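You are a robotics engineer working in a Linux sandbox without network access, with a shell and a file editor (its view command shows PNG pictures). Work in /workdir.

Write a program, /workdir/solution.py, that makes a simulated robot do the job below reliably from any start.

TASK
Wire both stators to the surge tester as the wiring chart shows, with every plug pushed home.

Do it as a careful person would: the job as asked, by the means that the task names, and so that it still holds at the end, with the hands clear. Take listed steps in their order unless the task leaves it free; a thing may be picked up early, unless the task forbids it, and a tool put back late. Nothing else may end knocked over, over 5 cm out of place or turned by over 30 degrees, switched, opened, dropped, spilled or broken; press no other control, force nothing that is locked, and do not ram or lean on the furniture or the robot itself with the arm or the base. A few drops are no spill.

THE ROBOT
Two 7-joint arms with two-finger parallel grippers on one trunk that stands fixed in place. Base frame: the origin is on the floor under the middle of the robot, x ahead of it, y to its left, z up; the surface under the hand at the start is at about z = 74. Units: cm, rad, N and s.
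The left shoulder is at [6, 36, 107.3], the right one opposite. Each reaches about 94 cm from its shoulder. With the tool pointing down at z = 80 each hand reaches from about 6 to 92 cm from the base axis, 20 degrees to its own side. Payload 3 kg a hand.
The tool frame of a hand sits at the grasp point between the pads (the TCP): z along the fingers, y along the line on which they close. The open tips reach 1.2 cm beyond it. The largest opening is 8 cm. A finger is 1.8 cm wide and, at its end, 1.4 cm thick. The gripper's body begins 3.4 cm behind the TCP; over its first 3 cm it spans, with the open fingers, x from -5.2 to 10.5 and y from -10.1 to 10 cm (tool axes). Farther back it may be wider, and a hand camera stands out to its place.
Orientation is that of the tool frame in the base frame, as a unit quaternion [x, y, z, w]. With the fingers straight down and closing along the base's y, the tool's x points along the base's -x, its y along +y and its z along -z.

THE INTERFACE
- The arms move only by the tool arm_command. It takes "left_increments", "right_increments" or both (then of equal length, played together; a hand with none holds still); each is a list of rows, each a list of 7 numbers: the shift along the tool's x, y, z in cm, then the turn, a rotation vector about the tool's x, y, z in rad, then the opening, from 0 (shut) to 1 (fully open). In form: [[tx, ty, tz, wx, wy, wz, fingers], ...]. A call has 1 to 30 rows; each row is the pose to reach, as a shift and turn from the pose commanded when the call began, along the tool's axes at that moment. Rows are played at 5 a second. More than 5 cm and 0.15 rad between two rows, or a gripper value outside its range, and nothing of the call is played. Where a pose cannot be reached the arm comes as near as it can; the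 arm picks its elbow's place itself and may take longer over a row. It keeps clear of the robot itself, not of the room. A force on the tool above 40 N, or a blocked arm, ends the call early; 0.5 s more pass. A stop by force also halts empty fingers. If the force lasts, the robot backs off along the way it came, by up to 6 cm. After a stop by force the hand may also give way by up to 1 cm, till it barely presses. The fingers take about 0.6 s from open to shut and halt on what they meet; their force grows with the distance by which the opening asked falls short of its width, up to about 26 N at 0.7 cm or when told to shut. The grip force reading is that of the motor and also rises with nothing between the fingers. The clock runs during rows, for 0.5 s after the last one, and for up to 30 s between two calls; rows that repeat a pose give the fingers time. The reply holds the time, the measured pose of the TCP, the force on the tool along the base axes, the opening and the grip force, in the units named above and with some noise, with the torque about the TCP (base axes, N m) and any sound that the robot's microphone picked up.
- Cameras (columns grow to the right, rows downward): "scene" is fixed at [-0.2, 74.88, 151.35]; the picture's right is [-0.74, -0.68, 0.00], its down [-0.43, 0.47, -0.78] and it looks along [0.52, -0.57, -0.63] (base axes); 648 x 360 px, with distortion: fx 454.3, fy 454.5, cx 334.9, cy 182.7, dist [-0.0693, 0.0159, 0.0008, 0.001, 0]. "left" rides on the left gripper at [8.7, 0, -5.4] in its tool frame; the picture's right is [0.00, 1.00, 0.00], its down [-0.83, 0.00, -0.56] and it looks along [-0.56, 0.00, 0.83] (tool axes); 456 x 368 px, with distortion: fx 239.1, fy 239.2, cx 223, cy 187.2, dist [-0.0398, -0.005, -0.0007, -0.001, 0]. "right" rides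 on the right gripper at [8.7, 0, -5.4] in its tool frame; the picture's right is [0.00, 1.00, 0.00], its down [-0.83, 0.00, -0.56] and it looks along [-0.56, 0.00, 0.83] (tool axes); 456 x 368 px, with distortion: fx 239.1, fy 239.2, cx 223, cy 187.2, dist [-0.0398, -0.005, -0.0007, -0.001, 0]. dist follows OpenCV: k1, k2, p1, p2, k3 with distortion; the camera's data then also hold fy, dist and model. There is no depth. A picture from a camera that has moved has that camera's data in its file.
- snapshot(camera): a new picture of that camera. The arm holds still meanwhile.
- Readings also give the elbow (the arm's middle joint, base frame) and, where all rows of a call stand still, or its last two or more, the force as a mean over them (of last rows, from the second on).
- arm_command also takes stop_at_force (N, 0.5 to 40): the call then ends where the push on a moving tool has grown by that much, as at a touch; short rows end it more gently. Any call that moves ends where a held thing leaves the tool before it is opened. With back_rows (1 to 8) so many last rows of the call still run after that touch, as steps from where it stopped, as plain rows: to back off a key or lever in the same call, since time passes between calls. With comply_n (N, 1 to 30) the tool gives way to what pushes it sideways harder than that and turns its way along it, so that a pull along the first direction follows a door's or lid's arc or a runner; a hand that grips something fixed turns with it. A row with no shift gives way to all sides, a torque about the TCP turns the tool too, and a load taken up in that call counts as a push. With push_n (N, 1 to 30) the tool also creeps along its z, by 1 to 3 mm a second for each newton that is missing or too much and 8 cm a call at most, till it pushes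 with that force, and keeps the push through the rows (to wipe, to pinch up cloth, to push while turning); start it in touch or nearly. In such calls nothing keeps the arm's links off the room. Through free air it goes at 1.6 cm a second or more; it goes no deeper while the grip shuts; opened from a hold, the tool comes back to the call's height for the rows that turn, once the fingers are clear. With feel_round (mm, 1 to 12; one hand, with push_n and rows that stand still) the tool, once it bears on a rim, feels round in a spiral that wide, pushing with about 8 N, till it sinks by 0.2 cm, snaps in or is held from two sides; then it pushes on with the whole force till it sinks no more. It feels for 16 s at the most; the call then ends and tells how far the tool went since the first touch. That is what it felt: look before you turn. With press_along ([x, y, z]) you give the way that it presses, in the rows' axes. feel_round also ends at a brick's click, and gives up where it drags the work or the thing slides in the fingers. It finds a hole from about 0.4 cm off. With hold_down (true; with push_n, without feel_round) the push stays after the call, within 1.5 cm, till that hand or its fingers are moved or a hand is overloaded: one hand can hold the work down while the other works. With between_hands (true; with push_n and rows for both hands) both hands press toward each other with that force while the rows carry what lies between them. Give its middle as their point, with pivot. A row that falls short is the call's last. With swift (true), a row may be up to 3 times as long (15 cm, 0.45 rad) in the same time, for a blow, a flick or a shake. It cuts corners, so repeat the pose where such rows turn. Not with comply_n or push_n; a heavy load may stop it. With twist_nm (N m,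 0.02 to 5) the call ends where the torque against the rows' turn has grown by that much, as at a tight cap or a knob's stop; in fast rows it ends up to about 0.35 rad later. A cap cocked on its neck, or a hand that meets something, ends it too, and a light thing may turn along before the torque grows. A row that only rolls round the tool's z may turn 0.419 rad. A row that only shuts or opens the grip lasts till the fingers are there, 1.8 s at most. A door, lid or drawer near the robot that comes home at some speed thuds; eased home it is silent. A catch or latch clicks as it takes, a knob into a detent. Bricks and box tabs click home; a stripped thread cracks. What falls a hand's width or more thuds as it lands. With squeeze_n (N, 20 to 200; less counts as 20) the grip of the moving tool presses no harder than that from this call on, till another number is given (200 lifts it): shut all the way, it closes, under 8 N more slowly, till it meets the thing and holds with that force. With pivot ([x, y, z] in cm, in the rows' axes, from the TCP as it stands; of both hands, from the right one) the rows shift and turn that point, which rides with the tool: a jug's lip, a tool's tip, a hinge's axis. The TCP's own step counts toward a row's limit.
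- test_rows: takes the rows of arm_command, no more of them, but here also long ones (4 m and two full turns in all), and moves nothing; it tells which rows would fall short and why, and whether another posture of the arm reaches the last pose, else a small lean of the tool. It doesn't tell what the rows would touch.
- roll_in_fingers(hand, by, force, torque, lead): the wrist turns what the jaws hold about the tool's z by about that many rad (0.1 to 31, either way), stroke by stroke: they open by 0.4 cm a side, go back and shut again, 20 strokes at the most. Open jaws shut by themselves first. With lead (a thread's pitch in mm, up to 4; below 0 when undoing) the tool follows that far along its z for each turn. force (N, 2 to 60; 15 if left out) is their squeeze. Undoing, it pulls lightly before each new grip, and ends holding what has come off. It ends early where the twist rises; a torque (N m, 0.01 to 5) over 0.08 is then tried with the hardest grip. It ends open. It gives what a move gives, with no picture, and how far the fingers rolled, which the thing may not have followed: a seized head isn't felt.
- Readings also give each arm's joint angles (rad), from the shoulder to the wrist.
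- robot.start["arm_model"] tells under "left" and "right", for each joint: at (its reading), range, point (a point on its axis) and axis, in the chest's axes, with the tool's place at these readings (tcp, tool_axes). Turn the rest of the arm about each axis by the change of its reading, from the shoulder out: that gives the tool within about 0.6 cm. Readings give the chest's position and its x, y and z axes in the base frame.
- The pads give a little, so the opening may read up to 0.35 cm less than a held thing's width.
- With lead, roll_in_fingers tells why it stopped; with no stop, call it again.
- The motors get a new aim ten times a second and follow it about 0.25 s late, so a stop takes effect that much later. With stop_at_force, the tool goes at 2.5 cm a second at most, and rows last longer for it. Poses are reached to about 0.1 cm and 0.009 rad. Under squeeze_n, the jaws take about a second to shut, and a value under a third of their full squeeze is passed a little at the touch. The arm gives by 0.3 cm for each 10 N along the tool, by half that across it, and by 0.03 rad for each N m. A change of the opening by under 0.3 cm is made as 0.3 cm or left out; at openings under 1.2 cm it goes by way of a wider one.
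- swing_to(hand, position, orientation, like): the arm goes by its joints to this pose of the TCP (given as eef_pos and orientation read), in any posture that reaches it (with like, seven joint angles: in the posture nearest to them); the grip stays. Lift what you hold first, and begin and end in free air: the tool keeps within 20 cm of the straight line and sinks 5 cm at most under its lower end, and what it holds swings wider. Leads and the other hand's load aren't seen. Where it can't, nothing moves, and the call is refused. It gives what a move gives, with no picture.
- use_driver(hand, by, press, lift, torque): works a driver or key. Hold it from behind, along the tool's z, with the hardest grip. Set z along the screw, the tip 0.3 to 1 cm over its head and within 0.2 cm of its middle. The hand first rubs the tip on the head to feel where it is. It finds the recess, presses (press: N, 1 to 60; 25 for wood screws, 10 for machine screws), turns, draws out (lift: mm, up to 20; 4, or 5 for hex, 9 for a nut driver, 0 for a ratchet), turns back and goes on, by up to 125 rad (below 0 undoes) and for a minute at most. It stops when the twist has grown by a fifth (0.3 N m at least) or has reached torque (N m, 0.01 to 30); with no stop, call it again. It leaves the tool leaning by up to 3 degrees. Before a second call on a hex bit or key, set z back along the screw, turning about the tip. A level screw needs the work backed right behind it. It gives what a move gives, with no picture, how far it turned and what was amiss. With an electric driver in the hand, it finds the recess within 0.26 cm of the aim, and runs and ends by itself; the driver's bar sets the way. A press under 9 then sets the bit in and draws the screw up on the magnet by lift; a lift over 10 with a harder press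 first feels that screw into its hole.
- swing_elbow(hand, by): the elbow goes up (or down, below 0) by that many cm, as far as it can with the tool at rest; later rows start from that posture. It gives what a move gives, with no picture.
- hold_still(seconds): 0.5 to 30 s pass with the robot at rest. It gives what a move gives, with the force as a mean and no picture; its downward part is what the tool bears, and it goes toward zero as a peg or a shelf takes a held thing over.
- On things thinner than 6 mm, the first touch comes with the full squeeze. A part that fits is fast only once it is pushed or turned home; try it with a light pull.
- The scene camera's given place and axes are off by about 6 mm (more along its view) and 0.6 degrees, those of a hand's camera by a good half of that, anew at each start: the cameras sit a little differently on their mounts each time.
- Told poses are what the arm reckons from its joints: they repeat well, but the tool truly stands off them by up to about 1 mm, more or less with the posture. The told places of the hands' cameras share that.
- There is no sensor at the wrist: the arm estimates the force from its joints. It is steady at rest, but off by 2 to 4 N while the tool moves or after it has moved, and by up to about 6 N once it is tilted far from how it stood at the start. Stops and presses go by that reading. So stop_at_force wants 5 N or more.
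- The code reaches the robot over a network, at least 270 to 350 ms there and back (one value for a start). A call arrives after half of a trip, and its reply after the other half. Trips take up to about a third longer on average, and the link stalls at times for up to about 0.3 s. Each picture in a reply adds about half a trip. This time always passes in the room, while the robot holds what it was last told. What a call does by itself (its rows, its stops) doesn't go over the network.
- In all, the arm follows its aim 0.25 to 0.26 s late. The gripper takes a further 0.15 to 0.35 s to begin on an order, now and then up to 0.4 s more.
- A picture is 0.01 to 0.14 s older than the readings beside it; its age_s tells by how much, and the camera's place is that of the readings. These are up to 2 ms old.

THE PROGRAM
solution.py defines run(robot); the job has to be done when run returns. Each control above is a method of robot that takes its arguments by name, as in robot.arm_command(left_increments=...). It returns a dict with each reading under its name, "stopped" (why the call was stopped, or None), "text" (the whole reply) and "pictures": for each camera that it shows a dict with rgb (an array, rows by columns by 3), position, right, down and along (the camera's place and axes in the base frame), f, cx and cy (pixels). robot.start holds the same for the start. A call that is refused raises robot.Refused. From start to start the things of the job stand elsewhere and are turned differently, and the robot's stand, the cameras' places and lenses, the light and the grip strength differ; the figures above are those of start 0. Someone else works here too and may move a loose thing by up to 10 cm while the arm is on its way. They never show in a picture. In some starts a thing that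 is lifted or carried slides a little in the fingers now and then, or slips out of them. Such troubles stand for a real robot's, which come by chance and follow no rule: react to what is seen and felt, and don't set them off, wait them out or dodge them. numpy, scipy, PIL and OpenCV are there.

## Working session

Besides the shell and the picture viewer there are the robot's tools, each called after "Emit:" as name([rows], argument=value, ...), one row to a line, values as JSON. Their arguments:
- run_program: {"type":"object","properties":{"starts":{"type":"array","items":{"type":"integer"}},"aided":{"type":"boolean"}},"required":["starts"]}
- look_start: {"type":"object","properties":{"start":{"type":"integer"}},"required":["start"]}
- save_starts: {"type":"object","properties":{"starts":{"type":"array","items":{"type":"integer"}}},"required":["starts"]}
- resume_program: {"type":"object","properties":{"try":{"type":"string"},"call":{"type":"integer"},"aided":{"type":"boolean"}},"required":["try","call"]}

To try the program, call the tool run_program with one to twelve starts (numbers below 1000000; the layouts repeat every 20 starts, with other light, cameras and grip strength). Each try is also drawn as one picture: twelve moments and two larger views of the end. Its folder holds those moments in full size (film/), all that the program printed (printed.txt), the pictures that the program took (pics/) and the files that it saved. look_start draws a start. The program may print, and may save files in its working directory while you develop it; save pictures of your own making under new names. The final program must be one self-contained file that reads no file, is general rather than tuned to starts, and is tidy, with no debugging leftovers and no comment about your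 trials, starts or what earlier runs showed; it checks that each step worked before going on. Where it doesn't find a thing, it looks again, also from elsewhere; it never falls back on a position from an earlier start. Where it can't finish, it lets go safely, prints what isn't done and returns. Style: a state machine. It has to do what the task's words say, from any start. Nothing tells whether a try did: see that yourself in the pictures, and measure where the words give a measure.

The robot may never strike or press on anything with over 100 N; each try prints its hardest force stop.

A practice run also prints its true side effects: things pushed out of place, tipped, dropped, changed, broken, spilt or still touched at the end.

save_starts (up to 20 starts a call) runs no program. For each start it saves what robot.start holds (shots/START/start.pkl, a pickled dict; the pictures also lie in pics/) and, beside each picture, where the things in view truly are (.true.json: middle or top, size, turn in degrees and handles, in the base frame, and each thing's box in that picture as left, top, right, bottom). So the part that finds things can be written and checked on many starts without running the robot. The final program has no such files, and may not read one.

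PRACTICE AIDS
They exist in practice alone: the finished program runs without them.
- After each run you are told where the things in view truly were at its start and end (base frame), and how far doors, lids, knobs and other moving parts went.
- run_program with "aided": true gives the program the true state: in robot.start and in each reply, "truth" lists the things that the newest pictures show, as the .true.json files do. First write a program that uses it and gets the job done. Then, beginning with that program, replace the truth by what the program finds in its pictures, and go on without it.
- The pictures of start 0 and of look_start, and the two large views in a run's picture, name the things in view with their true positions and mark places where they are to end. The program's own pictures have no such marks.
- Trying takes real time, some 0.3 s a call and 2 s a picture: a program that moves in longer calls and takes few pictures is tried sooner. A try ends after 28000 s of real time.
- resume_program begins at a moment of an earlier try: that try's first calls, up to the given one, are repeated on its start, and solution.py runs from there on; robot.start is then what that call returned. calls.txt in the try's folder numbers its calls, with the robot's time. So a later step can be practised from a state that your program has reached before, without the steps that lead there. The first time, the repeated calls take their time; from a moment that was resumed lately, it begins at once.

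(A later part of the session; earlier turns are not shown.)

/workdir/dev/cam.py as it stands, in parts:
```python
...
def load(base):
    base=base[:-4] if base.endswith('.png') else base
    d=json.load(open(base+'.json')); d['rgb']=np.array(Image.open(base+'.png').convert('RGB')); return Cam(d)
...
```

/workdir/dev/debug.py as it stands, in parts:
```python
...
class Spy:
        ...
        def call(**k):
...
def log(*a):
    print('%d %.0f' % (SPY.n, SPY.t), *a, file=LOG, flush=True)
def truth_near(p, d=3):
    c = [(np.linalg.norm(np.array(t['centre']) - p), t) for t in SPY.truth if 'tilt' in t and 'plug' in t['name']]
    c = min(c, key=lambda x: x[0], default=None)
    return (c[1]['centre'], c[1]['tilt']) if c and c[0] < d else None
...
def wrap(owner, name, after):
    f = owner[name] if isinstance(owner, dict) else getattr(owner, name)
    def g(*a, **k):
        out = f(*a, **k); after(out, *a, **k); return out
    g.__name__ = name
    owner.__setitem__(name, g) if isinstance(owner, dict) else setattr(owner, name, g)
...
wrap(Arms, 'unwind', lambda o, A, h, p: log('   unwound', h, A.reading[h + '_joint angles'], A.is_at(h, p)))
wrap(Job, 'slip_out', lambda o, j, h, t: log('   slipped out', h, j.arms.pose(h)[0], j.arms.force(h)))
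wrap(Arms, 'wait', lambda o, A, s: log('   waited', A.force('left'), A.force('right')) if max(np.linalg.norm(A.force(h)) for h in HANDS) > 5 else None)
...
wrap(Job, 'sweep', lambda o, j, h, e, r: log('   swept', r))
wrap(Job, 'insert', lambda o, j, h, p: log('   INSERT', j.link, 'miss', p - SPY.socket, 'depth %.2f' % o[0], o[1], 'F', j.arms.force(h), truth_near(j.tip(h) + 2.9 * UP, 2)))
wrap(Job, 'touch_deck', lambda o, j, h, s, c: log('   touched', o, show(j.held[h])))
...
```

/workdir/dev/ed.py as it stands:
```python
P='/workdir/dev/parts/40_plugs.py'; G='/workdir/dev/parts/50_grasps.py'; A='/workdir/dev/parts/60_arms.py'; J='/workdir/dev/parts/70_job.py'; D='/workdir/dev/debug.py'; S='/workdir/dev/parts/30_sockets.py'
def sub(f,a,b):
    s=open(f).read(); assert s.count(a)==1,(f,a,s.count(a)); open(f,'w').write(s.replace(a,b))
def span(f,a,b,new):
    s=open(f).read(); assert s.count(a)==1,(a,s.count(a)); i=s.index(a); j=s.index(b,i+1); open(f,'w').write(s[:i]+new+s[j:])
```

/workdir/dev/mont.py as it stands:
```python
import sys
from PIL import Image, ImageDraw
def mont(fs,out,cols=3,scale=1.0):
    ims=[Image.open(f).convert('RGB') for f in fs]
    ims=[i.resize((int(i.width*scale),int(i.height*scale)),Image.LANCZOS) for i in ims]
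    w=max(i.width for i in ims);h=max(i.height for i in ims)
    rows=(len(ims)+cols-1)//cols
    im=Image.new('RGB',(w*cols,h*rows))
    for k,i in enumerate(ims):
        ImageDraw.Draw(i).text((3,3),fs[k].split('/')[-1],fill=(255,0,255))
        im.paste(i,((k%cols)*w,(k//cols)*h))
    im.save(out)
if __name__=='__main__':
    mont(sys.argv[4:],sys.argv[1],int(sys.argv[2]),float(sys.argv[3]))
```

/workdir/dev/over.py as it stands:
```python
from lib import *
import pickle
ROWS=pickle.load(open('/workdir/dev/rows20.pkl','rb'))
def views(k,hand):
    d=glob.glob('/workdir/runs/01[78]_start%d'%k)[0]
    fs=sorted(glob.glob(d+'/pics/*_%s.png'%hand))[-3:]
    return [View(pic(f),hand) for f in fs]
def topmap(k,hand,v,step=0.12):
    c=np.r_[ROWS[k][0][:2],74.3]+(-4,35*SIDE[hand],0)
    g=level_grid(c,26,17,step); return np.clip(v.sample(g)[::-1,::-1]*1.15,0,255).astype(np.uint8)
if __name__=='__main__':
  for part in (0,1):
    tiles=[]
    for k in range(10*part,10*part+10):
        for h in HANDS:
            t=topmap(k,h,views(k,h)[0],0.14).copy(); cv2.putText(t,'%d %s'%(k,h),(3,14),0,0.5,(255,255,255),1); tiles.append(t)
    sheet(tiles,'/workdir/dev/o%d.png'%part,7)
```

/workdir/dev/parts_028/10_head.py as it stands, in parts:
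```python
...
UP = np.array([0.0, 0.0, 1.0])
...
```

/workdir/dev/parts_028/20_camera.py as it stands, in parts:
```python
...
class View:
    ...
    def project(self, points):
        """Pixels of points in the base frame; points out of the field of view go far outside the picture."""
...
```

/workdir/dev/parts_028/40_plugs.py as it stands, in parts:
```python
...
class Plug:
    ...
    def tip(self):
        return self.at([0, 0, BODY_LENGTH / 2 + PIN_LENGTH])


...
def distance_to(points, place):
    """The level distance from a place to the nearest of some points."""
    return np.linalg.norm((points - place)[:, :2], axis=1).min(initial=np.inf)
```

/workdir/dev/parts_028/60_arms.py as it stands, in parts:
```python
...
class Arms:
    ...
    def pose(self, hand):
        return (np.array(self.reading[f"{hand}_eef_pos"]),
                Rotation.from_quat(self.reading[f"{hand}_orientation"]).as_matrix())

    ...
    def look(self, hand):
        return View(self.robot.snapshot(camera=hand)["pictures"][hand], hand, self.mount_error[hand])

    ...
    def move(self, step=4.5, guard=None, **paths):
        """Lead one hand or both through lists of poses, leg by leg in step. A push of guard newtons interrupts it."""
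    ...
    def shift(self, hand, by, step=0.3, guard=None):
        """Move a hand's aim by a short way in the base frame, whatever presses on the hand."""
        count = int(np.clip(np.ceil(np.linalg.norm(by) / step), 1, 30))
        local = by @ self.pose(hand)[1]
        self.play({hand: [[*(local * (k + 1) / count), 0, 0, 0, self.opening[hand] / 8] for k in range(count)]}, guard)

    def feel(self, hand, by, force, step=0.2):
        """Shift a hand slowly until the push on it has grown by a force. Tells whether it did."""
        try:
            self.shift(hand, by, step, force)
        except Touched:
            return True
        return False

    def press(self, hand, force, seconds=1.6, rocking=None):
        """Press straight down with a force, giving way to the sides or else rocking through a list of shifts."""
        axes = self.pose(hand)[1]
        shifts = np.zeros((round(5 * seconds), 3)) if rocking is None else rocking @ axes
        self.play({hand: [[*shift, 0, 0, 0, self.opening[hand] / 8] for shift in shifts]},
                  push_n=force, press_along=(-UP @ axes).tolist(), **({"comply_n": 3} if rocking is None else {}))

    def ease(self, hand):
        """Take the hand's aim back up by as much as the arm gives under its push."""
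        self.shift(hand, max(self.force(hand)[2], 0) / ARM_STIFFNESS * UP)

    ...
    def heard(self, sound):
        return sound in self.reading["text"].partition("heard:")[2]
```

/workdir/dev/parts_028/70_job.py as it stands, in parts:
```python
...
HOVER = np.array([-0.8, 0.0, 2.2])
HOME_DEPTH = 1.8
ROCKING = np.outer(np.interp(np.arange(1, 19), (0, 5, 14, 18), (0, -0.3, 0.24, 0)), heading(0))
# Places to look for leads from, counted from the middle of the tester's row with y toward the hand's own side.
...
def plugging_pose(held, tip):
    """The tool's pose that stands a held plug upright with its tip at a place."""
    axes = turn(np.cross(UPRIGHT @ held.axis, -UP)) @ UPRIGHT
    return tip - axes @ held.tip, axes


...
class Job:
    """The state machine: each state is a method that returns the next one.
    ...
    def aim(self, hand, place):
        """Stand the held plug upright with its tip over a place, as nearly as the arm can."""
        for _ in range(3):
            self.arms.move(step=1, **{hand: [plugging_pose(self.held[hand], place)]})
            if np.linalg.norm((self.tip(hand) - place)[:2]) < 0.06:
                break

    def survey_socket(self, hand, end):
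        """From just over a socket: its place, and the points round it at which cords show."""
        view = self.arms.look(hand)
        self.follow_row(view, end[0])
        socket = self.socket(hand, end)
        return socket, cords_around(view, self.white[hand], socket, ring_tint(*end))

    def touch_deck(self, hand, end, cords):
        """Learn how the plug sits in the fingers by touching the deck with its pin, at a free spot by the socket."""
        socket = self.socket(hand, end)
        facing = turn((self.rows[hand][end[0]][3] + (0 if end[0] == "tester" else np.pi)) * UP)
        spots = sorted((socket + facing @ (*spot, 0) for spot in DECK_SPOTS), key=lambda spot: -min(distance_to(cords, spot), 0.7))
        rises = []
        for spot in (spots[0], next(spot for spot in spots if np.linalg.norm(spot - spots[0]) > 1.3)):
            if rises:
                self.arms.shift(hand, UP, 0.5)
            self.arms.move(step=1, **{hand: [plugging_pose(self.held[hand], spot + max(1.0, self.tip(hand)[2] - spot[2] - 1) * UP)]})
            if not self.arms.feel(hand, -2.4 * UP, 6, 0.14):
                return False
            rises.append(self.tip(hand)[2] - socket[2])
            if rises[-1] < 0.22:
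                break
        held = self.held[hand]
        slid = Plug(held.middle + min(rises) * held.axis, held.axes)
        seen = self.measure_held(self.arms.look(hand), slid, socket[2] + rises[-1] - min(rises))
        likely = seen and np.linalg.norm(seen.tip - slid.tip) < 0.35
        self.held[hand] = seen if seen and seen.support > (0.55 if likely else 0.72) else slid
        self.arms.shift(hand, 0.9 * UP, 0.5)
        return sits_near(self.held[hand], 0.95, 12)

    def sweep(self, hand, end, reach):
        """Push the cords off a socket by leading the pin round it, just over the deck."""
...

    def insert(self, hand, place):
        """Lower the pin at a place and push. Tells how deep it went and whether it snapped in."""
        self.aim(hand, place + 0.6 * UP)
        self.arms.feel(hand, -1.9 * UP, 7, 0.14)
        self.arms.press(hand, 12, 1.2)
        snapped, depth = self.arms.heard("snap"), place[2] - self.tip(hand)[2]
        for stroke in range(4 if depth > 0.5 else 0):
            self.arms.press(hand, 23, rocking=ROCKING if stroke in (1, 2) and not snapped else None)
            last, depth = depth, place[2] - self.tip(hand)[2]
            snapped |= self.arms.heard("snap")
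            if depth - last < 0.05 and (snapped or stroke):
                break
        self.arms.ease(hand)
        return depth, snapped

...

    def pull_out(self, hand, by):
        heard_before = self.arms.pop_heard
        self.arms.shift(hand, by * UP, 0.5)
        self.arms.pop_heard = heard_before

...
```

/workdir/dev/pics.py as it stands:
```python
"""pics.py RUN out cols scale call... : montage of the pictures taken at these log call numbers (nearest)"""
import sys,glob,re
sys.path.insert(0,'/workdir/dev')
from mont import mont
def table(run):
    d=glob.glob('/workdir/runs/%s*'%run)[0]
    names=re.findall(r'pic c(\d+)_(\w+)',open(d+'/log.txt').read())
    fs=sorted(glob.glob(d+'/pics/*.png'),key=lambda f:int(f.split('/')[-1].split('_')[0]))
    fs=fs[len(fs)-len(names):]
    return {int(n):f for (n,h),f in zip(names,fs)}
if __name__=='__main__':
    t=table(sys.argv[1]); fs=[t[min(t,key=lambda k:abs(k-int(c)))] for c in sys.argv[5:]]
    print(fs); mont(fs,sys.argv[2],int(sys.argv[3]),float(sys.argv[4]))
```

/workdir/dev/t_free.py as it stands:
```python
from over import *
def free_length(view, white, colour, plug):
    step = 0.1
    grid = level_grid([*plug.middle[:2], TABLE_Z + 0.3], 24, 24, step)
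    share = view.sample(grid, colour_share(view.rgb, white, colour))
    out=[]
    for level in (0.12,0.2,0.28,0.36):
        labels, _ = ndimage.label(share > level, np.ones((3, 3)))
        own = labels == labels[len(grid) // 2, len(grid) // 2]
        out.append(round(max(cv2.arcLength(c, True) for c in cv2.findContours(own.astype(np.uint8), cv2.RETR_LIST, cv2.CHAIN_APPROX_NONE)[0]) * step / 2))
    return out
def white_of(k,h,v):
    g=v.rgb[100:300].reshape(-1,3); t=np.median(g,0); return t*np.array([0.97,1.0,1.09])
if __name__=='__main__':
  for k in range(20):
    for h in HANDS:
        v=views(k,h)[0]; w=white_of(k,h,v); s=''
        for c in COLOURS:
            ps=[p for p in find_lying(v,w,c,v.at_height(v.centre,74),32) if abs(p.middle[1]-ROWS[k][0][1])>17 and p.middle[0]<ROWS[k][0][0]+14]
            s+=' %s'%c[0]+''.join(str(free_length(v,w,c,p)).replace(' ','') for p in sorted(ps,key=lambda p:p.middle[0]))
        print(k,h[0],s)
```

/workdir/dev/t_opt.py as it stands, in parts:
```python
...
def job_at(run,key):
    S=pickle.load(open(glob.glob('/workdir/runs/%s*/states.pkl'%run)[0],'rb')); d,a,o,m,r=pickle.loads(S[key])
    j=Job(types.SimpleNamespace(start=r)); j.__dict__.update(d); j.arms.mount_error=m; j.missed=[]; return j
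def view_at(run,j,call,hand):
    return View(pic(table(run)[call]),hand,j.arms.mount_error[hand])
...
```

View /workdir/runs/028_start75/film.png

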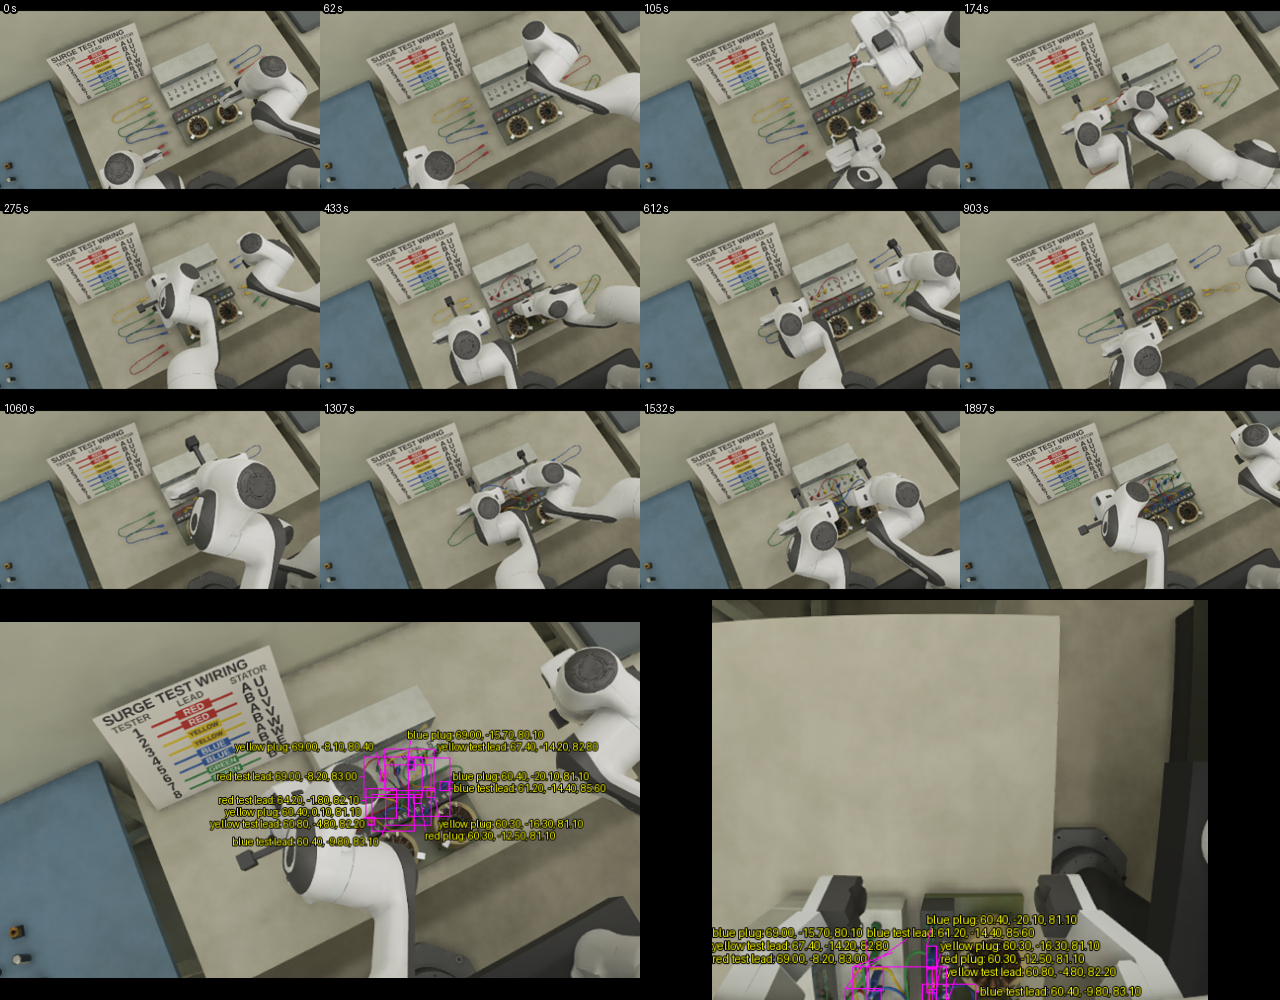

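```bash
cd /workdir; cat > dev/t_ins.py <<'E'
import re,glob,sys
for d in sorted(sum((glob.glob('/workdir/runs/%s_*'%r) for r in sys.argv[1:]),[])):
    seq=[]
    for l in open(d+'/log.txt'):
        if ' cords ' in l: seq=[re.search(r"\((.*?)\) (\[.*?\]).*nearest (\S+)",l).group(1,2,3)]
        elif 'feel' in l and 'tip' in l: seq.append(('T' if '-2.4' in l else 'f')+re.search(r'tip \[.*?(\S+) *\]',l).group(1))
        elif 'swept' in l: seq.append('sw'+l.split()[-1])
        elif 'heard snap' in l: seq.append('SNAP')
        elif ' press ' in l: seq.append(('r' if 'rock' in l else 'p')+re.search(r'tip \[.*?(\S+) *\]',l).group(1))
        elif 'INSERT' in l:
            dep=float(re.search(r'depth (\S+)',l).group(1))
            if any(s[0]=='r' for s in seq[1:]) or not 1.74<dep<1.9 or 'False' in l: print(d[-11:],l.split()[0],*seq[0],*seq[1:],'=>',dep,'True' in l)
E
python3 dev/t_ins.py 023 024 028
```

```text
023_start45 269 'tester', 2 [68.73  5.12 79.07] 1.20 T-0.21 sw2 f-0. p-0.01 => 0.01 False
023_start45 288 'tester', 2 [68.72  5.11 79.07] 1.20 T0.01 sw2 f-0. p-0. => 0.0 False
023_start45 484 'tester', 4 [68.39 -2.48 79.07] 2.00 T-0.12 f-0.77 p-1.11 p-1.36 SNAP r-1.83 p-1.83 => 1.83 True
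023_start45 719 'fixture', 3 [60.41  2.5  79.91] 0.10 T0.18 sw2 f-0.71 p-1.26 p-1.52 r-1.63 r-1.71 p-1.71 => 1.71 False
023_start45 735 'fixture', 3 [60.41  2.5  79.91] 0.32 T-0.1 sw2.5 f-0.02 p-0.05 => 0.05 False
023_start45 755 'fixture', 3 [60.41  2.5  79.91] 0.45 T-0.02 sw2.5 f-1.07 p-1.3 p-1.55 r-1.68 r-1.73 p-1.73 => 1.73 False
023_start45 775 'fixture', 3 [60.41  2.5  79.91] 0.42 T-0.13 sw3.5 f-0.77 p-1.33 p-1.65 SNAP r-1.88 p-1.88 => 1.88 True
023_start50 702 'fixture', 3 [45.03  2.81 79.91] 1.50 T0.01 f-0.13 p-0.93 p-1.49 SNAP r-1.8 p-1.8 => 1.8 True
023_start51 501 'fixture', 2 [65.3   1.22 79.91] 0.14 T-0.05 sw2 T-0.14 p-1.14 p-1.4 SNAP r-1.82 p-1.82 => 1.82 True
023_start51 567 'tester', 5 [ 74.33 -11.14  78.89] 2.00 T-0.21 f-0.59 p-1.11 p-1.31 SNAP r-1.81 p-1.81 => 1.81 True
023_start51 754 'fixture', 7 [ 65.34 -18.95  79.91] 1.50 T-0.03 f-0.02 p-0.01 => 0.01 False
023_start51 771 'fixture', 7 [ 65.34 -18.95  79.91] 1.17 T-0.01 sw2 f0.01 p0.01 => -0.01 False
023_start55 322 'fixture', 1 [60.34  0.08 79.93] 1.20 T0.02 sw2 f0.02 p0.01 => -0.01 False
023_start55 339 'fixture', 1 [60.33  0.08 79.93] 1.20 T0.01 sw2 f0.02 p0.01 => -0.01 False
023_start55 358 'fixture', 1 [60.34  0.1  79.93] 1.17 T0.01 sw2 f-0.01 p-0.01 => 0.01 False
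023_start55 372 'fixture', 1 [60.33  0.08 79.93] 1.80 T-0.03 f-0.76 p-1.09 p-1.32 SNAP r-1.79 p-1.79 => 1.79 True
023_start55 901 'tester', 3 [69.06 -8.11 78.93] 0.54 T0.06 sw2 f-0.52 p-1.15 p-1.32 SNAP r-1.86 p-1.86 => 1.86 True
024_start42 380 'tester', 3 [58.55 -4.03 78.89] 1.80 T0.25 T0.25 f-0.58 p-1.05 p-1.17 SNAP r-1.81 p-1.8 => 1.8 True
024_start42 764 'tester', 7 [ 59.03 -18.96  78.89] 2.20 T-0.02 f-0.11 p-0.47 => 0.47 False
024_start42 778 'tester', 7 [ 59.03 -18.96  78.89] 2.30 T-0.02 f-0.28 p-1.1 p-1.32 SNAP r-1.8 p-1.81 => 1.81 True
024_start43 291 'tester', 2 [63.64 -9.81 79.03] 0.45 T-0.2 sw2 f-0.12 p-1.01 p-1.18 SNAP r-1.82 p-1.82 => 1.82 True
024_start44 598 'fixture', 5 [55.28 -6.72 80.11] 1.80 T-0.09 f0.01 p-0.01 => 0.01 False
024_start44 611 'fixture', 5 [55.31 -6.72 80.11] 1.50 T-0.01 f0.03 p0.02 => -0.02 False
024_start44 626 'fixture', 5 [55.29 -6.7  80.11] 1.14 T0.02 sw2 f0.01 p-0. => 0.0 False
024_start44 648 'fixture', 5 [55.32 -6.73 80.11] 0.00 T0. sw2 f-0.1 p-1.03 p-1.47 SNAP r-1.85 p-1.84 => 1.84 True
024_start49 284 'tester', 4 [73.61 -6.84 79.09] 2.40 T-0.13 f-0.11 p-1.09 p-1.29 SNAP r-1.79 p-1.79 => 1.79 True
024_start49 638 'fixture', 3 [65.41 -2.52 79.9 ] 0.14 T-0.1 sw2 f-0.55 p-1.11 p-1.39 SNAP r-1.79 p-1.79 => 1.79 True
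024_start49 706 'tester', 7 [ 74.17 -18.23  79.09] 2.30 T-0.14 f-0.82 p-1.14 p-1.35 SNAP r-1.8 p-1.8 => 1.8 True
024_start54 364 'tester', 3 [68.95  2.7  78.89] 2.00 T-0.18 f-0.72 p-1.1 p-1.3 SNAP r-1.79 p-1.79 => 1.79 True
024_start54 573 'fixture', 2 [60.44  6.36 79.89] 1.50 T0.21 f-0.73 p-1.27 p-1.56 SNAP r-1.96 p-1.96 => 1.96 True
024_start54 771 'tester', 7 [ 68.22 -12.5   78.89] 2.00 T-0.29 f-0.61 p-0.98 p-1.12 SNAP r-1.8 p-1.8 => 1.8 True
024_start57 303 'tester', 2 [68.37 -5.26 79.07] 2.50 T-0.22 f-0.05 p-0.62 p-1.05 SNAP r-1.8 p-1.8 => 1.8 True
024_start57 386 'tester', 3 [68.4  -9.08 78.94] inf T-0.08 f-0.02 p-0.02 => 0.02 False
024_start57 397 'tester', 3 [68.42 -9.09 78.94] inf T-0. f-0.01 p-0.01 => 0.01 False
024_start57 410 'tester', 3 [68.41 -9.07 78.94] 2.50 T-0.01 f0.01 p-0.01 => 0.01 False
024_start57 425 'tester', 3 [68.42 -9.08 78.94] inf T0.02 f-0.13 p-0.52 p-0.72 r-0.78 r-0.8 => 0.8 False
024_start57 444 'tester', 3 [68.41 -9.08 78.94] 2.30 T0.01 sw2.5 f-0.47 p-0.67 p-1.16 SNAP r-1.81 p-1.82 => 1.82 True
024_start57 537 'tester', 4 [ 68.59 -12.88  79.07] 2.50 T-0.14 f-0.14 p-1.13 p-1.25 r-1.36 r-1.4 => 1.4 False
024_start57 792 'fixture', 3 [60.32 -7.46 79.93] 1.27 T0.11 f-0.27 p-0.82 p-1.5 r-1.54 => 1.54 False
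024_start57 811 'fixture', 3 [60.32 -7.46 79.93] 0.36 T-0. sw2.5 f-0.33 p-0.85 p-1.54 r-1.59 r-1.59 => 1.59 False
028_start52 303 'fixture', 1 [53.88 10.47 79.99] 1.17 T-0.13 sw2 f-0.12 p-0.67 p-1.5 r-1.59 r-1.59 => 1.59 False
028_start52 396 'tester', 3 [62.92  1.4  78.99] 2.20 T-0.2 f-0.56 p-1.09 p-1.26 SNAP r-1.83 p-1.84 => 1.84 True
028_start53 351 'tester', 3 [59.36 -2.98 78.94] 2.40 T-0.33 f-0.5 p-0.64 p-0.99 r-1.09 r-1.11 => 1.11 False
028_start53 370 'tester', 3 [59.36 -2.99 78.94] 2.10 T0.03 sw2.5 f-0.55 p-1.11 p-1.25 r-1.39 r-1.41 => 1.41 False
028_start53 390 'tester', 3 [59.34 -2.98 78.94] 2.10 T-0. sw3.5 T-0.39 p-0.85 p-1.2 r-1.42 SNAP r-1.8 p-1.8 => 1.8 True
028_start53 491 'tester', 4 [59.26 -6.94 79.06] 0.76 T-0.21 sw2 f-0.11 p-1.09 p-1.36 SNAP r-1.81 p-1.81 => 1.81 True
028_start53 677 'tester', 6 [ 59.08 -14.52  79.06] 2.40 T-0.18 f-0.11 p-1.01 p-1.36 SNAP r-1.82 p-1.82 => 1.82 True
028_start53 788 'fixture', 7 [ 50.44 -19.39  80.05] 1.17 T-0.17 sw2 f-0.57 p-1.11 p-1.25 SNAP r-1.79 p-1.79 => 1.79 True
028_start60 270 'tester', 6 [59.1  -9.5  79.04] 2.20 T-0.08 f-0.6 p-1.14 p-1.42 SNAP r-1.8 p-1.8 => 1.8 True
028_start60 362 'tester', 2 [59.09  5.71 79.04] 0.00 T-0.18 sw2 f-1.1 p-1.1 p-1.38 SNAP r-1.82 p-1.81 => 1.81 True
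028_start60 466 'tester', 3 [58.98  1.97 78.92] 0.28 T-0.1 sw2 f-0.12 p-0.66 p-1.19 r-1.32 r-1.36 => 1.36 False
028_start60 486 'tester', 3 [58.99  1.94 78.92] 1.58 T0.02 sw2.5 f-1.09 p-1.23 p-1.54 r-1.58 => 1.58 False
028_start68 258 'tester', 2 [58.83  5.86 79.09] 0.78 T-0.21 sw2 f-0.39 p-1.06 p-1.19 SNAP r-1.83 p-1.83 => 1.83 True
028_start68 357 'tester', 4 [58.55 -1.76 79.09] 0.00 T-0.14 sw2 f-0.58 p-1.12 p-1.32 SNAP r-1.84 p-1.84 => 1.84 True
028_start68 480 'fixture', 5 [50.68 -5.51 80.08] 0.41 T-0.14 sw2 f-0.72 p-1.11 p-1.4 SNAP r-1.81 p-1.81 => 1.81 True
028_start68 640 'tester', 6 [58.26 -9.37 79.09] 1.80 T0.29 T0.29 f-0.17 p-0.68 p-1.13 r-1.23 r-1.27 => 1.27 False
028_start68 661 'tester', 6 [58.25 -9.35 79.09] 1.80 T-0.02 sw2.5 f-0.1 p-0.83 p-1.13 r-1.32 SNAP r-1.8 p-1.8 => 1.8 True
028_start68 709 'fixture', 3 [50.68  3.26 79.96] 0.10 T-0.26 sw2 f-0.55 p-1.22 p-1.56 SNAP r-1.7 p-1.71 => 1.71 True
028_start68 814 'fixture', 7 [ 50.69 -13.11  80.08] 1.17 T-0.06 sw2 f-0.59 p-1.15 p-1.43 SNAP r-1.82 p-1.83 => 1.83 True
028_start69 438 'fixture', 5 [ 65.38 -11.28  80.1 ] 2.10 T-0.27 f-0.78 p-1.14 p-1.39 SNAP r-1.81 p-1.82 => 1.82 True
028_start69 692 'tester', 7 [ 74.23 -18.19  79.09] 2.10 T-0.04 f-0.01 p-0.03 => 0.03 False
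028_start70 388 'fixture', 1 [44.72 10.36 79.96] 0.92 T-0.04 sw2 f-0.12 p-0.92 p-1.4 SNAP r-1.83 p-1.83 => 1.83 True
028_start75 495 'tester', 3 [68.94 -8.18 79.02] 0.20 T0.15 sw2 f-0.59 p-1.22 p-1.59 r-1.66 SNAP r-1.93 p-1.94 => 1.94 True
028_start75 589 'tester', 4 [ 69.06 -11.93  79.08] 0.00 T-0.08 sw2 T-0.81 p-1.27 SNAP p-1.91 p-1.92 => 1.92 True
```

```bash
cd /workdir; awk '$1>=672 && $1<=712' runs/028_start68/log.txt | grep -v " pic " | cut -c1-200; echo; awk '$1>=450 && $1<=524' runs/028_start60/log.txt | grep -v " pic " | cut -c1-200
```

```text
672 1538    held left [0.04 0.03 1.08] ax[-0.42  0.    0.91] s0.73 w 1.13 pinned ('centre', array([50.19,  4.3 , 82.86]), 'tilt 0', None)
673 1539    touched True [0.04 0.03 1.08] ax[-0.42  0.    0.91] s0.73
678 1552    swept 2
682 1560    feel left [-0.  -0.  -1.9] True at [50.18  3.26 83.65] F [-0.4 -0.4  2. ] tip [-0.   -0.06 -0.57] None
683 1562    press 12  tip [ 0.02 -0.07 -1.15] F [-1.4  1.3 10.7]
684 1565    press 23  tip [ 0.01 -0.06 -1.34] F [-0.5  1.4 22.8]
685 1569    press 23 rock tip [ 0.07 -0.06 -1.51] F [-1.9  2.4 23.4]
686 1574    press 23 rock tip [ 0.02 -0.08 -1.71] F [-0.4  2.1 20.9]
687 1576    heard snap
687 1576    press 23  tip [-0.01 -0.07 -1.84] F [ 0.2  1.8 22.6]
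688 1578    STOPPED stopped in row 4 (left hand): the force on the tool passed its limit at 40 N (the readings None
688 1578    FAILURE stopped in row 4 (left hand): the force on the tool passed its limit at 40 N (the readings are from 
688 1578 STATE take_stock (6, 3, 'green')
689 1580 STATE plug_in (6, 3, 'green')
690 1582    heard pop
691 1582    row fixture [7] [ 0.   -0.03  0.    0.  ]
693 1585    cords left ('fixture', 3) [50.68  3.26 79.96] 1163 nearest 0.10
695 1590    feel left [-0.  -0.  -2.4] True at [48.77  3.25 83.96] F [-0.9  0.   1.5] tip [-1.44  0.   -0.26] None
696 1590    held left [0.11 0.05 0.82] ax[-0.37  0.01  0.93] s0.71 w 1.17 pinned ('centre', array([49.23,  3.21, 82.86]), 'tilt 3', None)
697 1592    touched True [0.11 0.05 0.82] ax[-0.37  0.01  0.93] s0.71
702 1606    swept 2
704 1610    feel left [-0.  -0.  -1.9] True at [50.29  3.23 83.43] F [-0.4  0.1  2.5] tip [ 0.04 -0.05 -0.55] None
705 1612    press 12  tip [ 0.04 -0.05 -1.22] F [-1.3 -0.7  9.9]
706 1615    press 23  tip [ 0.07 -0.06 -1.56] F [-3.2  1.1 21.9]
707 1619    heard snap
707 1619    press 23 rock tip [ 0.04 -0.07 -1.7 ] F [-4.8  0.3 22.5]
708 1622    press 23  tip [ 0.03 -0.05 -1.71] F [-1.3 -0.4 21.9]
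709 1623    INSERT (6, 3, 'green') miss [0. 0. 0.] depth 1.71 True F [ 2.6 -4.1  3.5] None
710 1625    grip left 2.4 -> 2.39 0.1 [50.2   3.11 82.42] F [-2.3 -5.9  1. ]
710 1625 STATE withdraw None
712 1645 STATE take_stock None

450 1026    row tester [5] [-0.01  0.03  0.    0.  ]
450 1026    cords left ('tester', 3) [58.98  1.97 78.92] 232 nearest 0.28
452 1032    feel left [-0.  -0.  -2.4] True at [60.11  1.84 83.07] F [ 2.8 -1.3  2.5] tip [ 1.25 -0.05 -0.1 ] None
453 1032    held left [-0.13 -0.06  0.87] ax[-0.41 -0.01  0.91] s0.50 w 1.13 pinned ('centre', array([60.29,  1.91, 81.81]), 'tilt 3', None)
454 1034    touched True [-0.2  -0.07  0.84] ax[-0.37  0.    0.93] s0.00
459 1047    swept 2
461 1051    feel left [-0.  -0.  -1.9] True at [59.01  1.93 82.95] F [ 1.9 -0.6  1.9] tip [ 0.17  0.03 -0.12] None
462 1053    press 12  tip [ 0.22 -0.02 -0.66] F [ 2.4 -0.4  9.2]
463 1055    press 23  tip [ 0.23 -0.02 -1.19] F [-0.4 -0.9 21.5]
464 1060    press 23 rock tip [ 0.23 -0.02 -1.32] F [-4.1  0.2 23.2]
465 1064    press 23 rock tip [ 0.22 -0.02 -1.36] F [-3.8 -0.1 23.7]
466 1066    INSERT (3, 5, 'yellow') miss [0. 0. 0.] depth 1.36 False F [ 2.  -4.2  1.3] None
469 1070    row tester [5] [ 0.01 -0.03  0.    0.  ]
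469 1070    cords left ('tester', 3) [58.99  1.94 78.92] 227 nearest 1.58
471 1076    feel left [-0.  -0.  -2.4] True at [60.19  1.94 83.09] F [1.  1.4 1.8] tip [1.32 0.04 0.02] None
472 1076    held left [-0.14 -0.04  0.89] ax[-0.39  0.01  0.92] s0.59 w 1.13 pinned ('centre', array([60.38,  1.97, 81.82]), 'tilt 2', None)
473 1078    touched True [-0.14 -0.04  0.89] ax[-0.39  0.01  0.92] s0.59
478 1092    swept 2.5
482 1100    feel left [-0.  -0.  -1.9] False at [58.92  1.88 81.99] F [4.2 0.6 3.8] tip [ 0.15 -0.03 -1.09] None
483 1102    press 12  tip [ 0.14 -0.   -1.23] F [ 2.   1.4 12.1]
484 1105    press 23  tip [ 0.15 -0.05 -1.54] F [-0.2  3.5 23.1]
485 1109    press 23 rock tip [ 0.14 -0.05 -1.58] F [-0.8  2.4 22. ]
486 1111    INSERT (3, 5, 'yellow') miss [0. 0. 0.] depth 1.58 False F [5.  0.3 4.6] None
489 1115    row tester [5] [-0.01  0.02  0.    0.  ]
489 1115    cords left ('tester', 3) [58.98  1.96 78.92] 159 nearest 2.20
491 1121    feel left [-0.  -0.  -2.4] True at [60.1   1.99 83.1 ] F [1.6 0.1 1.2] tip [1.32 0.08 0.01] None
492 1121    held left [-0.15 -0.02  0.9 ] ax[-0.38 -0.01  0.92] s0.46 w 1.13 pinned ('centre', array([60.31,  2.03, 81.82]), 'tilt 1', None)
493 1122    touched True [-0.14 -0.04  0.9 ] ax[-0.39  0.01  0.92] s0.00
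497 1134    swept 3.5
499 1139    feel left [-0.  -0.  -1.9] True at [58.84  1.88 82.51] F [ 3.2 -3.   2.8] tip [ 0.1  -0.04 -0.59] None
500 1141    press 12  tip [ 0.13 -0.04 -1.24] F [ 3.  -2.6  8.8]
501 1143    press 23  tip [ 0.11 -0.04 -1.57] F [ 1.6 -2.  22.7]
502 1146    STOPPED stopped in row 11 (left hand): the force on the tool passed its limit at 40 N (the reading None
502 1146    heard snap
502 1146    FAILURE stopped in row 11 (left hand): the force on the tool passed its limit at 40 N (the readings are from
502 1146 STATE take_stock (3, 5, 'yellow')
503 1148 STATE bring_down (3, 5, 'yellow')
503 1148 STATE plug_in (3, 5, 'yellow')
504 1150    heard pop
504 1150    SHORT left [-0.09  0.32 -0.57] 0 deg goal [57.96  1.92 95.1 ] [-1.494, -0.527, 2.101, 2.166, 0.449, 0.424, -2.786] 
505 1150    row tester [3, 5, 7] [0.02 0.02 0.   0.03]
506 1152    SHORT left [ 0.15 -0.36  0.38] 0 deg goal [57.98  1.94 85.3 ] [-1.719, -0.665, 2.382, 2.133, 0.595, 0.248, -2.861] 
507 1152    row tester [5] [-0.02 -0.03  0.    0.  ]
507 1152    cords left ('tester', 3) [58.98  1.95 78.92] 154 nearest 2.16
509 1159    feel left [-0.  -0.  -2.4] True at [60.13  1.87 83.03] F [-0.2  0.2  1.6] tip [ 1.36 -0.03 -0.07] None
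510 1159    held left [-0.63 -0.03  0.74] ax[-0.67 -0.    0.74] s0.52 w 1.13 pinned ('centre', array([59.71,  1.92, 81.73]), 'tilt 19', None)
511 1161    touched True [-0.12 -0.04  0.83] ax[-0.39  0.01  0.92] s0.00
513 1166    feel left [-0.  -0.  -1.9] True at [58.88  1.91 82.83] F [ 3.1 -0.7  0.6] tip [ 0.14  0.01 -0.2 ] None
514 1168    press 12  tip [ 0.17 -0.02 -1.22] F [ 3.   0.4 10.3]
515 1170    heard snap
515 1170    press 23  tip [ 0.16 -0.03 -1.81] F [ 0.1  1.9 22.9]
516 1173    press 23  tip [ 0.17 -0.03 -1.81] F [ 2.   0.5 24.1]
517 1174    INSERT (3, 5, 'yellow') miss [0. 0. 0.] depth 1.81 True F [ 7.7 -3.5  2.2] None
518 1176    grip left 2.4 -> 2.42 0.0 [58.87  1.88 81.24] F [ 2.8 -1.   1.8]
518 1176 STATE withdraw (3, 5, 'yellow')
519 1184    STOPPED stopped in row 12 (left hand): the force on the tool changed by as much as was asked; the  9
519 1184    FAILURE a cord caught on a hand
521 1187    waited [ 0.6  4.2 -6.5] [0.3 1.3 0.5]
524 1196 Traceback (most recent call last):
```

```bash
cd /workdir/dev; cat > t_cord.py <<'E'
"""t_cord.py out RUN:call... : pictures with the socket marked"""
import sys,re,cv2
from t_opt import *
from pics import table
ims=[]
for a in sys.argv[2:]:
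    run,c=a.split(':'); c=int(c); d=glob.glob('/workdir/runs/%s*'%run)[0]
    S=pickle.load(open(d+'/states.pkl','rb')); key=max(k for k in S if k[0]<=c); j=job_at(run,key)
    L=[l for l in open(d+'/log.txt') if ' cords ' in l and int(l.split()[0])<=c+2][-1]
    hand=L.split()[3]; sock=np.array(re.search(r'\) \[(.*?)\]',L).group(1).split(),float)
    v=view_at(run,j,c,hand); im=v.rgb.astype(np.uint8)[...,::-1].copy(); p=v.project(sock); 
    x0,y0=int(np.clip(p[0]-110,0,236)),int(np.clip(p[1]-110,0,168)); im=cv2.resize(im[y0:y0+200,x0:x0+220],None,fx=2,fy=2,interpolation=cv2.INTER_CUBIC)
    sq=v.project(sock+np.array([[.58,.58,0],[.58,-.58,0],[-.58,-.58,0],[-.58,.58,0]])); cv2.polylines(im,[np.round((sq-[x0,y0])*2).astype(np.int32)],True,(255,0,255),1)
    cv2.putText(im,a,(3,12),0,0.45,(255,0,255),1); ims.append(im)
while len(ims)%3: ims.append(0*ims[0])
cv2.imwrite(sys.argv[1],np.vstack([np.hstack(ims[i:i+3]) for i in range(0,len(ims),3)]))
E
grep -h " pic " ../runs/028_start68/log.txt | awk '$1>=664 && $1<=712 {printf "%s ",$1}'; echo; grep -h " pic " ../runs/028_start75/log.txt | awk '$1>=470 && $1<=500 {printf "%s ",$1}'; echo;  grep -h " pic " ../runs/028_start60/log.txt | awk '$1>=445 && $1<=524 {printf "%s ",$1}'; python3 t_cord.py /tmp/a.png 028_start68:672 028_start68:693 028_start68:696 028_start75:475 028_start75:478 028_start60:450 028_start60:469 028_start60:489 028_start60:507
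```

```text
667 669 672 691 693 696 
473 475 478 
448 450 453 469 472 489 492 505 507 510 
```

View /tmp/a.png

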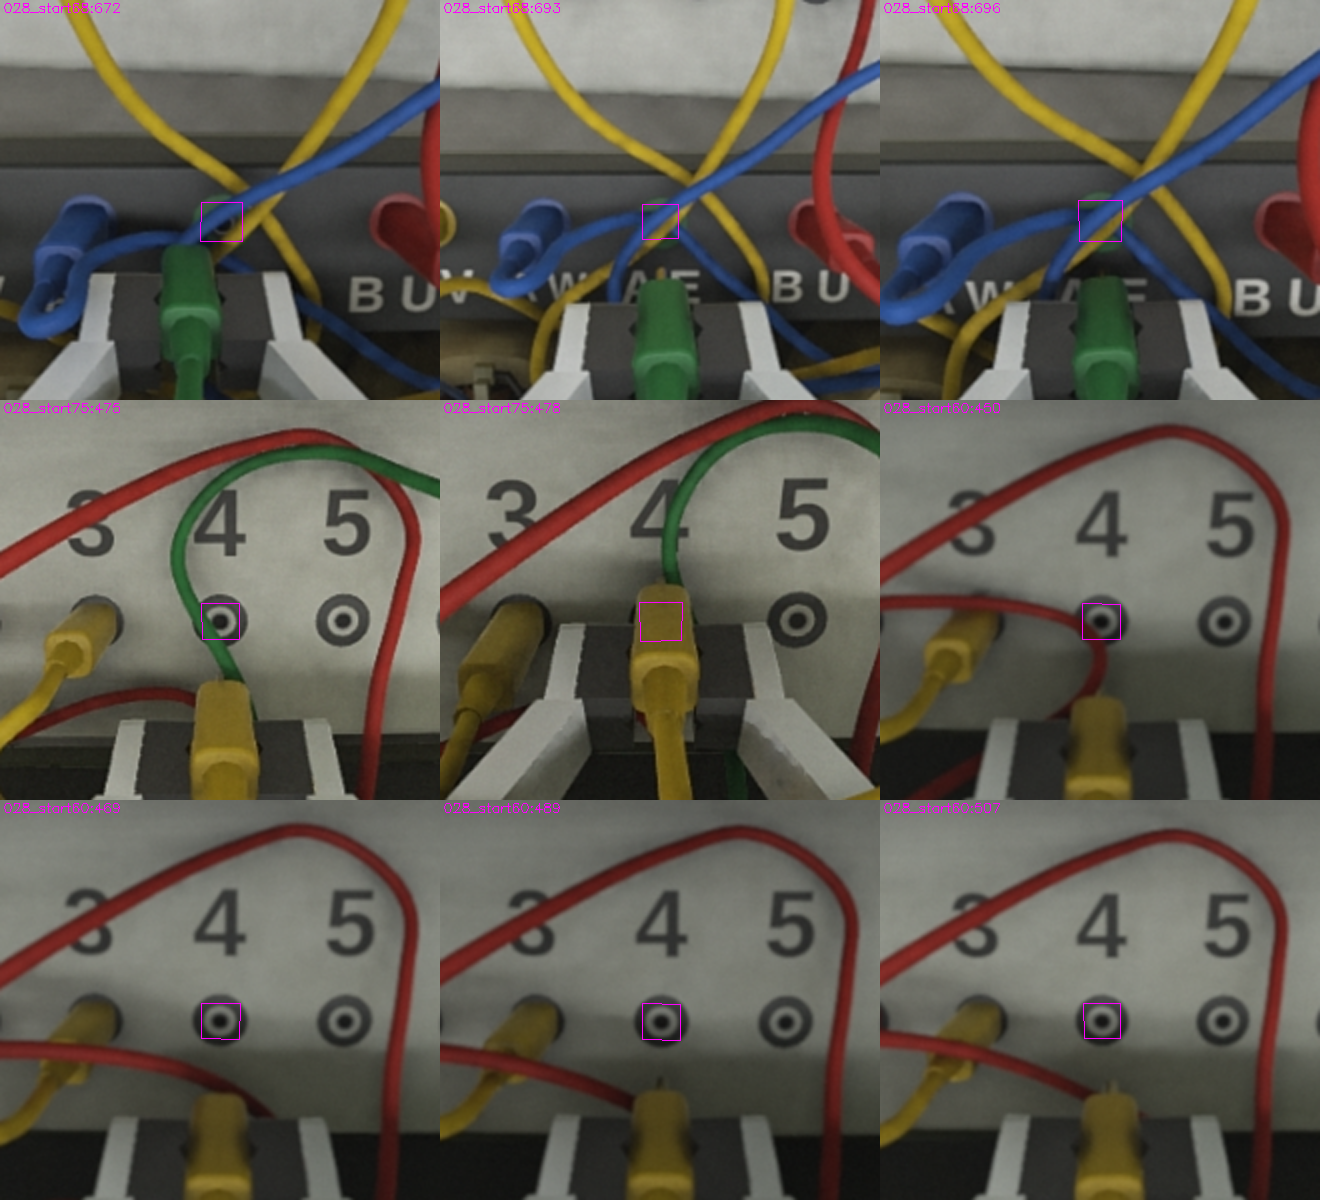

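```bash
cd /workdir; for x in 028_start68:655:672 028_start75:465:475 028_start60:440:450 023_start45:690:705 024_start57:765:780 028_start52:280:292; do IFS=: read r a b <<< "$x"; echo $r; awk -v a=$a -v b=$b '$1>=a && $1<=b' runs/$r/log.txt | grep -E "STATE plug_in|cords"; done; cat dev/build.py; nproc
```

```text
028_start68
665 1527 STATE plug_in (6, 3, 'green')
669 1532    cords left ('fixture', 3) [50.68  3.28 79.96] 941 nearest 0.85
028_start75
471 1077 STATE plug_in (3, 5, 'yellow')
475 1083    cords left ('tester', 3) [68.94 -8.18 79.02] 437 nearest 0.20
028_start60
446 1021 STATE plug_in (3, 5, 'yellow')
450 1026    cords left ('tester', 3) [58.98  1.97 78.92] 232 nearest 0.28
023_start45
696 1420 STATE plug_in (6, 3, 'green')
700 1425    cords left ('fixture', 3) [60.41  2.5  79.91] 747 nearest 0.10
024_start57
778 1674 STATE plug_in (6, 3, 'green')
028_start52
282 640 STATE plug_in (2, 1, 'yellow')
286 646    cords left ('fixture', 1) [53.88 10.47 79.99] 821 nearest 1.17
"""build.py [final] | [stop=N] [resume=run:call:state] [extra=file]"""
import sys,glob,pickle,base64,re
src=''.join(open(f).read() for f in sorted(glob.glob('/workdir/dev/parts/*.py')))
a=dict(x.split('=') if '=' in x else (x,1) for x in sys.argv[1:])
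if 'final' not in a:
    res=None
    if 'resume' in a:
        res=[]
        for item in a['resume'].split(','):
            r,n,name=item.split(':'); S=pickle.load(open(glob.glob('/workdir/runs/%s*/states.pkl'%r)[0],'rb'))
            res.append((int(n),name,base64.b64encode(S[int(n),name]).decode()))
    names=[n for n in 'survey study_chart take_stock choose_lead pick_up hang_up take_hanging hand_over bring_down plug_in unplug inspect fetch lay_down draw_back push_back withdraw let_hang let_go'.split() if 'def %s(self'%n in src]
    src+='\nRESUME=%r\nSTOP_AFTER=%s\nSTATE_NAMES=%r\n'%(res,a.get('stop',99),names)+open('/workdir/dev/debug.py').read()
    if 'extra' in a: src+=open(a['extra']).read()
compile(src,'solution','exec'); open('/workdir/solution.py','w').write(src)
2
```

```bash
cd /workdir/dev; python3 - <<'E'
from ed import *
sub(D,"lambda o, j, h, t: log('   slipped out'","lambda o, j, h, *t: log('   slipped out'")
sub(J,"HOME_DEPTH = 1.8\n","# How deep the pin goes when the plug is home, and at least when the plug's body rests on a cord.\nHOME_DEPTH, CORD_DEPTH = 1.82, 1.49\n")
sub(J,"            if rises[-1] < 0.22:\n","            if rises[-1] < 0.04 and distance_to(cords, socket) > 1.25:\n")
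span(J,"    def insert(self, hand, place):","    def pull_out(self",'''    def insert(self, hand, place, leeway):
        """Lower the pin at a place and push, but not on a cord. Tells how deep it went and whether it is home."""
        self.aim(hand, place + 0.6 * UP)
        self.arms.feel(hand, -1.9 * UP, 7, 0.14)
        self.arms.press(hand, 12, 1.2)
        snapped, depth = self.arms.heard("snap"), place[2] - self.tip(hand)[2]
        for stroke in range(4 if depth > 0.5 else 0):
            self.arms.press(hand, 23, rocking=ROCKING if stroke in (1, 2) and not snapped else None)
            last, depth = depth, place[2] - self.tip(hand)[2]
            snapped |= self.arms.heard("snap")
            if CORD_DEPTH < depth < HOME_DEPTH - leeway or depth - last < 0.05 and (snapped or stroke):
                break
        self.arms.ease(hand)
        return depth, snapped and abs(depth - HOME_DEPTH) < leeway

    def push_home(self, hand, end):
        """Put the held plug into the socket beneath it and push it home. Tells whether that worked."""
        offsets = ((0, 0), (0, 0), (-0.22, 0), (0.22, 0), (0, 0.2), (0, -0.2), (-0.42, 0), (0.42, 0))
        misses, reach = 0, 0
        for _ in offsets:
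            socket, cords = self.survey_socket(hand, end)
            if not self.touch_deck(hand, end, cords):
                return False
            if reach or distance_to(cords, socket) < 1.25:
                self.sweep(hand, end, max(reach, 2))
            depth, home = self.insert(hand, socket + (*offsets[misses], 0), 0.08)
            if home:
                return True
            self.pull_out(hand, depth + 1.6)
            self.arms.move(step=1, **{hand: [plugging_pose(self.held[hand], socket + HOVER)]})
            if depth > 0.5:
                reach = min(max(reach + 1, 2.5), 4.5)
            else:
                misses += 1
        return False

''')
sub(D,"wrap(Job, 'insert', lambda o, j, h, p: log(","wrap(Job, 'insert', lambda o, j, h, p, *a: log(")
E
cat > x_cord.py <<'E'

def _end(j, hand, *a):
    j.arms.shift(hand, -4 * j.arms.pose(hand)[1][:, 2], 1); j.arms.look(hand); log('END', truth_near(SPY.socket + UP, 1.5))
Job.withdraw = _end
E
echo "028_start68:665:plug_in,028_start75:471:plug_in,028_start60:446:plug_in,023_start45:696:plug_in,024_start57:778:plug_in,028_start52:282:plug_in" > hard.txt
python3 build.py resume=$(cat hard.txt) extra=x_cord.py
```

```text
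(no output)
```

Emit:
resume_program(try="028_start75", call=471, aided=true)

```text
start 75: the program ran to its end; ended at 1174 s after 47 calls; force stops 0; side effects: surge plug2a is still touched; picture: runs/029_start75/film.png
truly, at the start (base frame, cm): red test lead middle [47.2, 28.6, 74.3]; red plug middle [46.7, 17.0, 74.6], turned 99.0 degrees; red plug middle [50.7, 17.5, 74.6], turned 101.0 degrees; red test lead middle [66.8, -49.1, 74.3]; red plug middle [63.4, -38.0, 74.6], turned 99.0 degrees; red plug middle [67.4, -37.5, 74.6], turned 100.0 degrees; yellow test lead middle [54.5, -45.4, 74.4]; yellow plug middle [55.2, -34.3, 74.6], turned -7.0 degrees; yellow plug middle [59.4, -34.5, 74.6], turned 2.0 degrees; yellow test lead middle [73.8, 26.9, 74.3]; yellow plug middle [72.4, 15.4, 74.6], turned 98.0 degrees; yellow plug middle [76.4, 15.6, 74.6], turned 90.0 degrees; blue test lead middle [74.4, -48.1, 74.3]; blue plug middle [70.9, -37.0, 74.6], turned 91.0 degrees; blue plug middle [74.9, -36.5, 74.6], turned 103.0 degrees; blue test lead middle [59.9, 24.3, 74.4]
truly, at the end (base frame, cm): red test lead middle [69.0, -8.8, 83.3]; red plug middle [60.3, -12.5, 81.1], turned 86.0 degrees; red plug middle [69.1, -0.5, 80.1], turned -91.0 degrees; red test lead middle [64.2, -1.8, 82.1]; red plug middle [69.1, 3.3, 80.1], turned -90.0 degrees; red plug middle [60.4, 3.9, 81.1], turned 91.0 degrees; yellow test lead middle [70.7, -20.9, 89.3]; yellow plug middle [67.0, -31.2, 93.1], turned 91.0 degrees; yellow plug middle [69.1, -8.1, 80.1], turned -90.0 degrees; yellow test lead middle [61.4, -6.2, 83.0]; yellow plug middle [60.4, 0.1, 81.1], turned -91.0 degrees; yellow plug middle [69.0, -4.3, 80.1], turned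 93.0 degrees; blue test lead middle [74.4, -48.1, 74.3]; blue plug middle [70.9, -37.0, 74.6], turned 91.0 degrees; blue plug middle [74.9, -36.5, 74.6], turned 103.0 degrees; blue test lead middle [59.9, 24.3, 74.4]
filled 9 real 363
```

```bash
ls /workdir/runs | tail -2
```

```text
028_start75
029_start75
```

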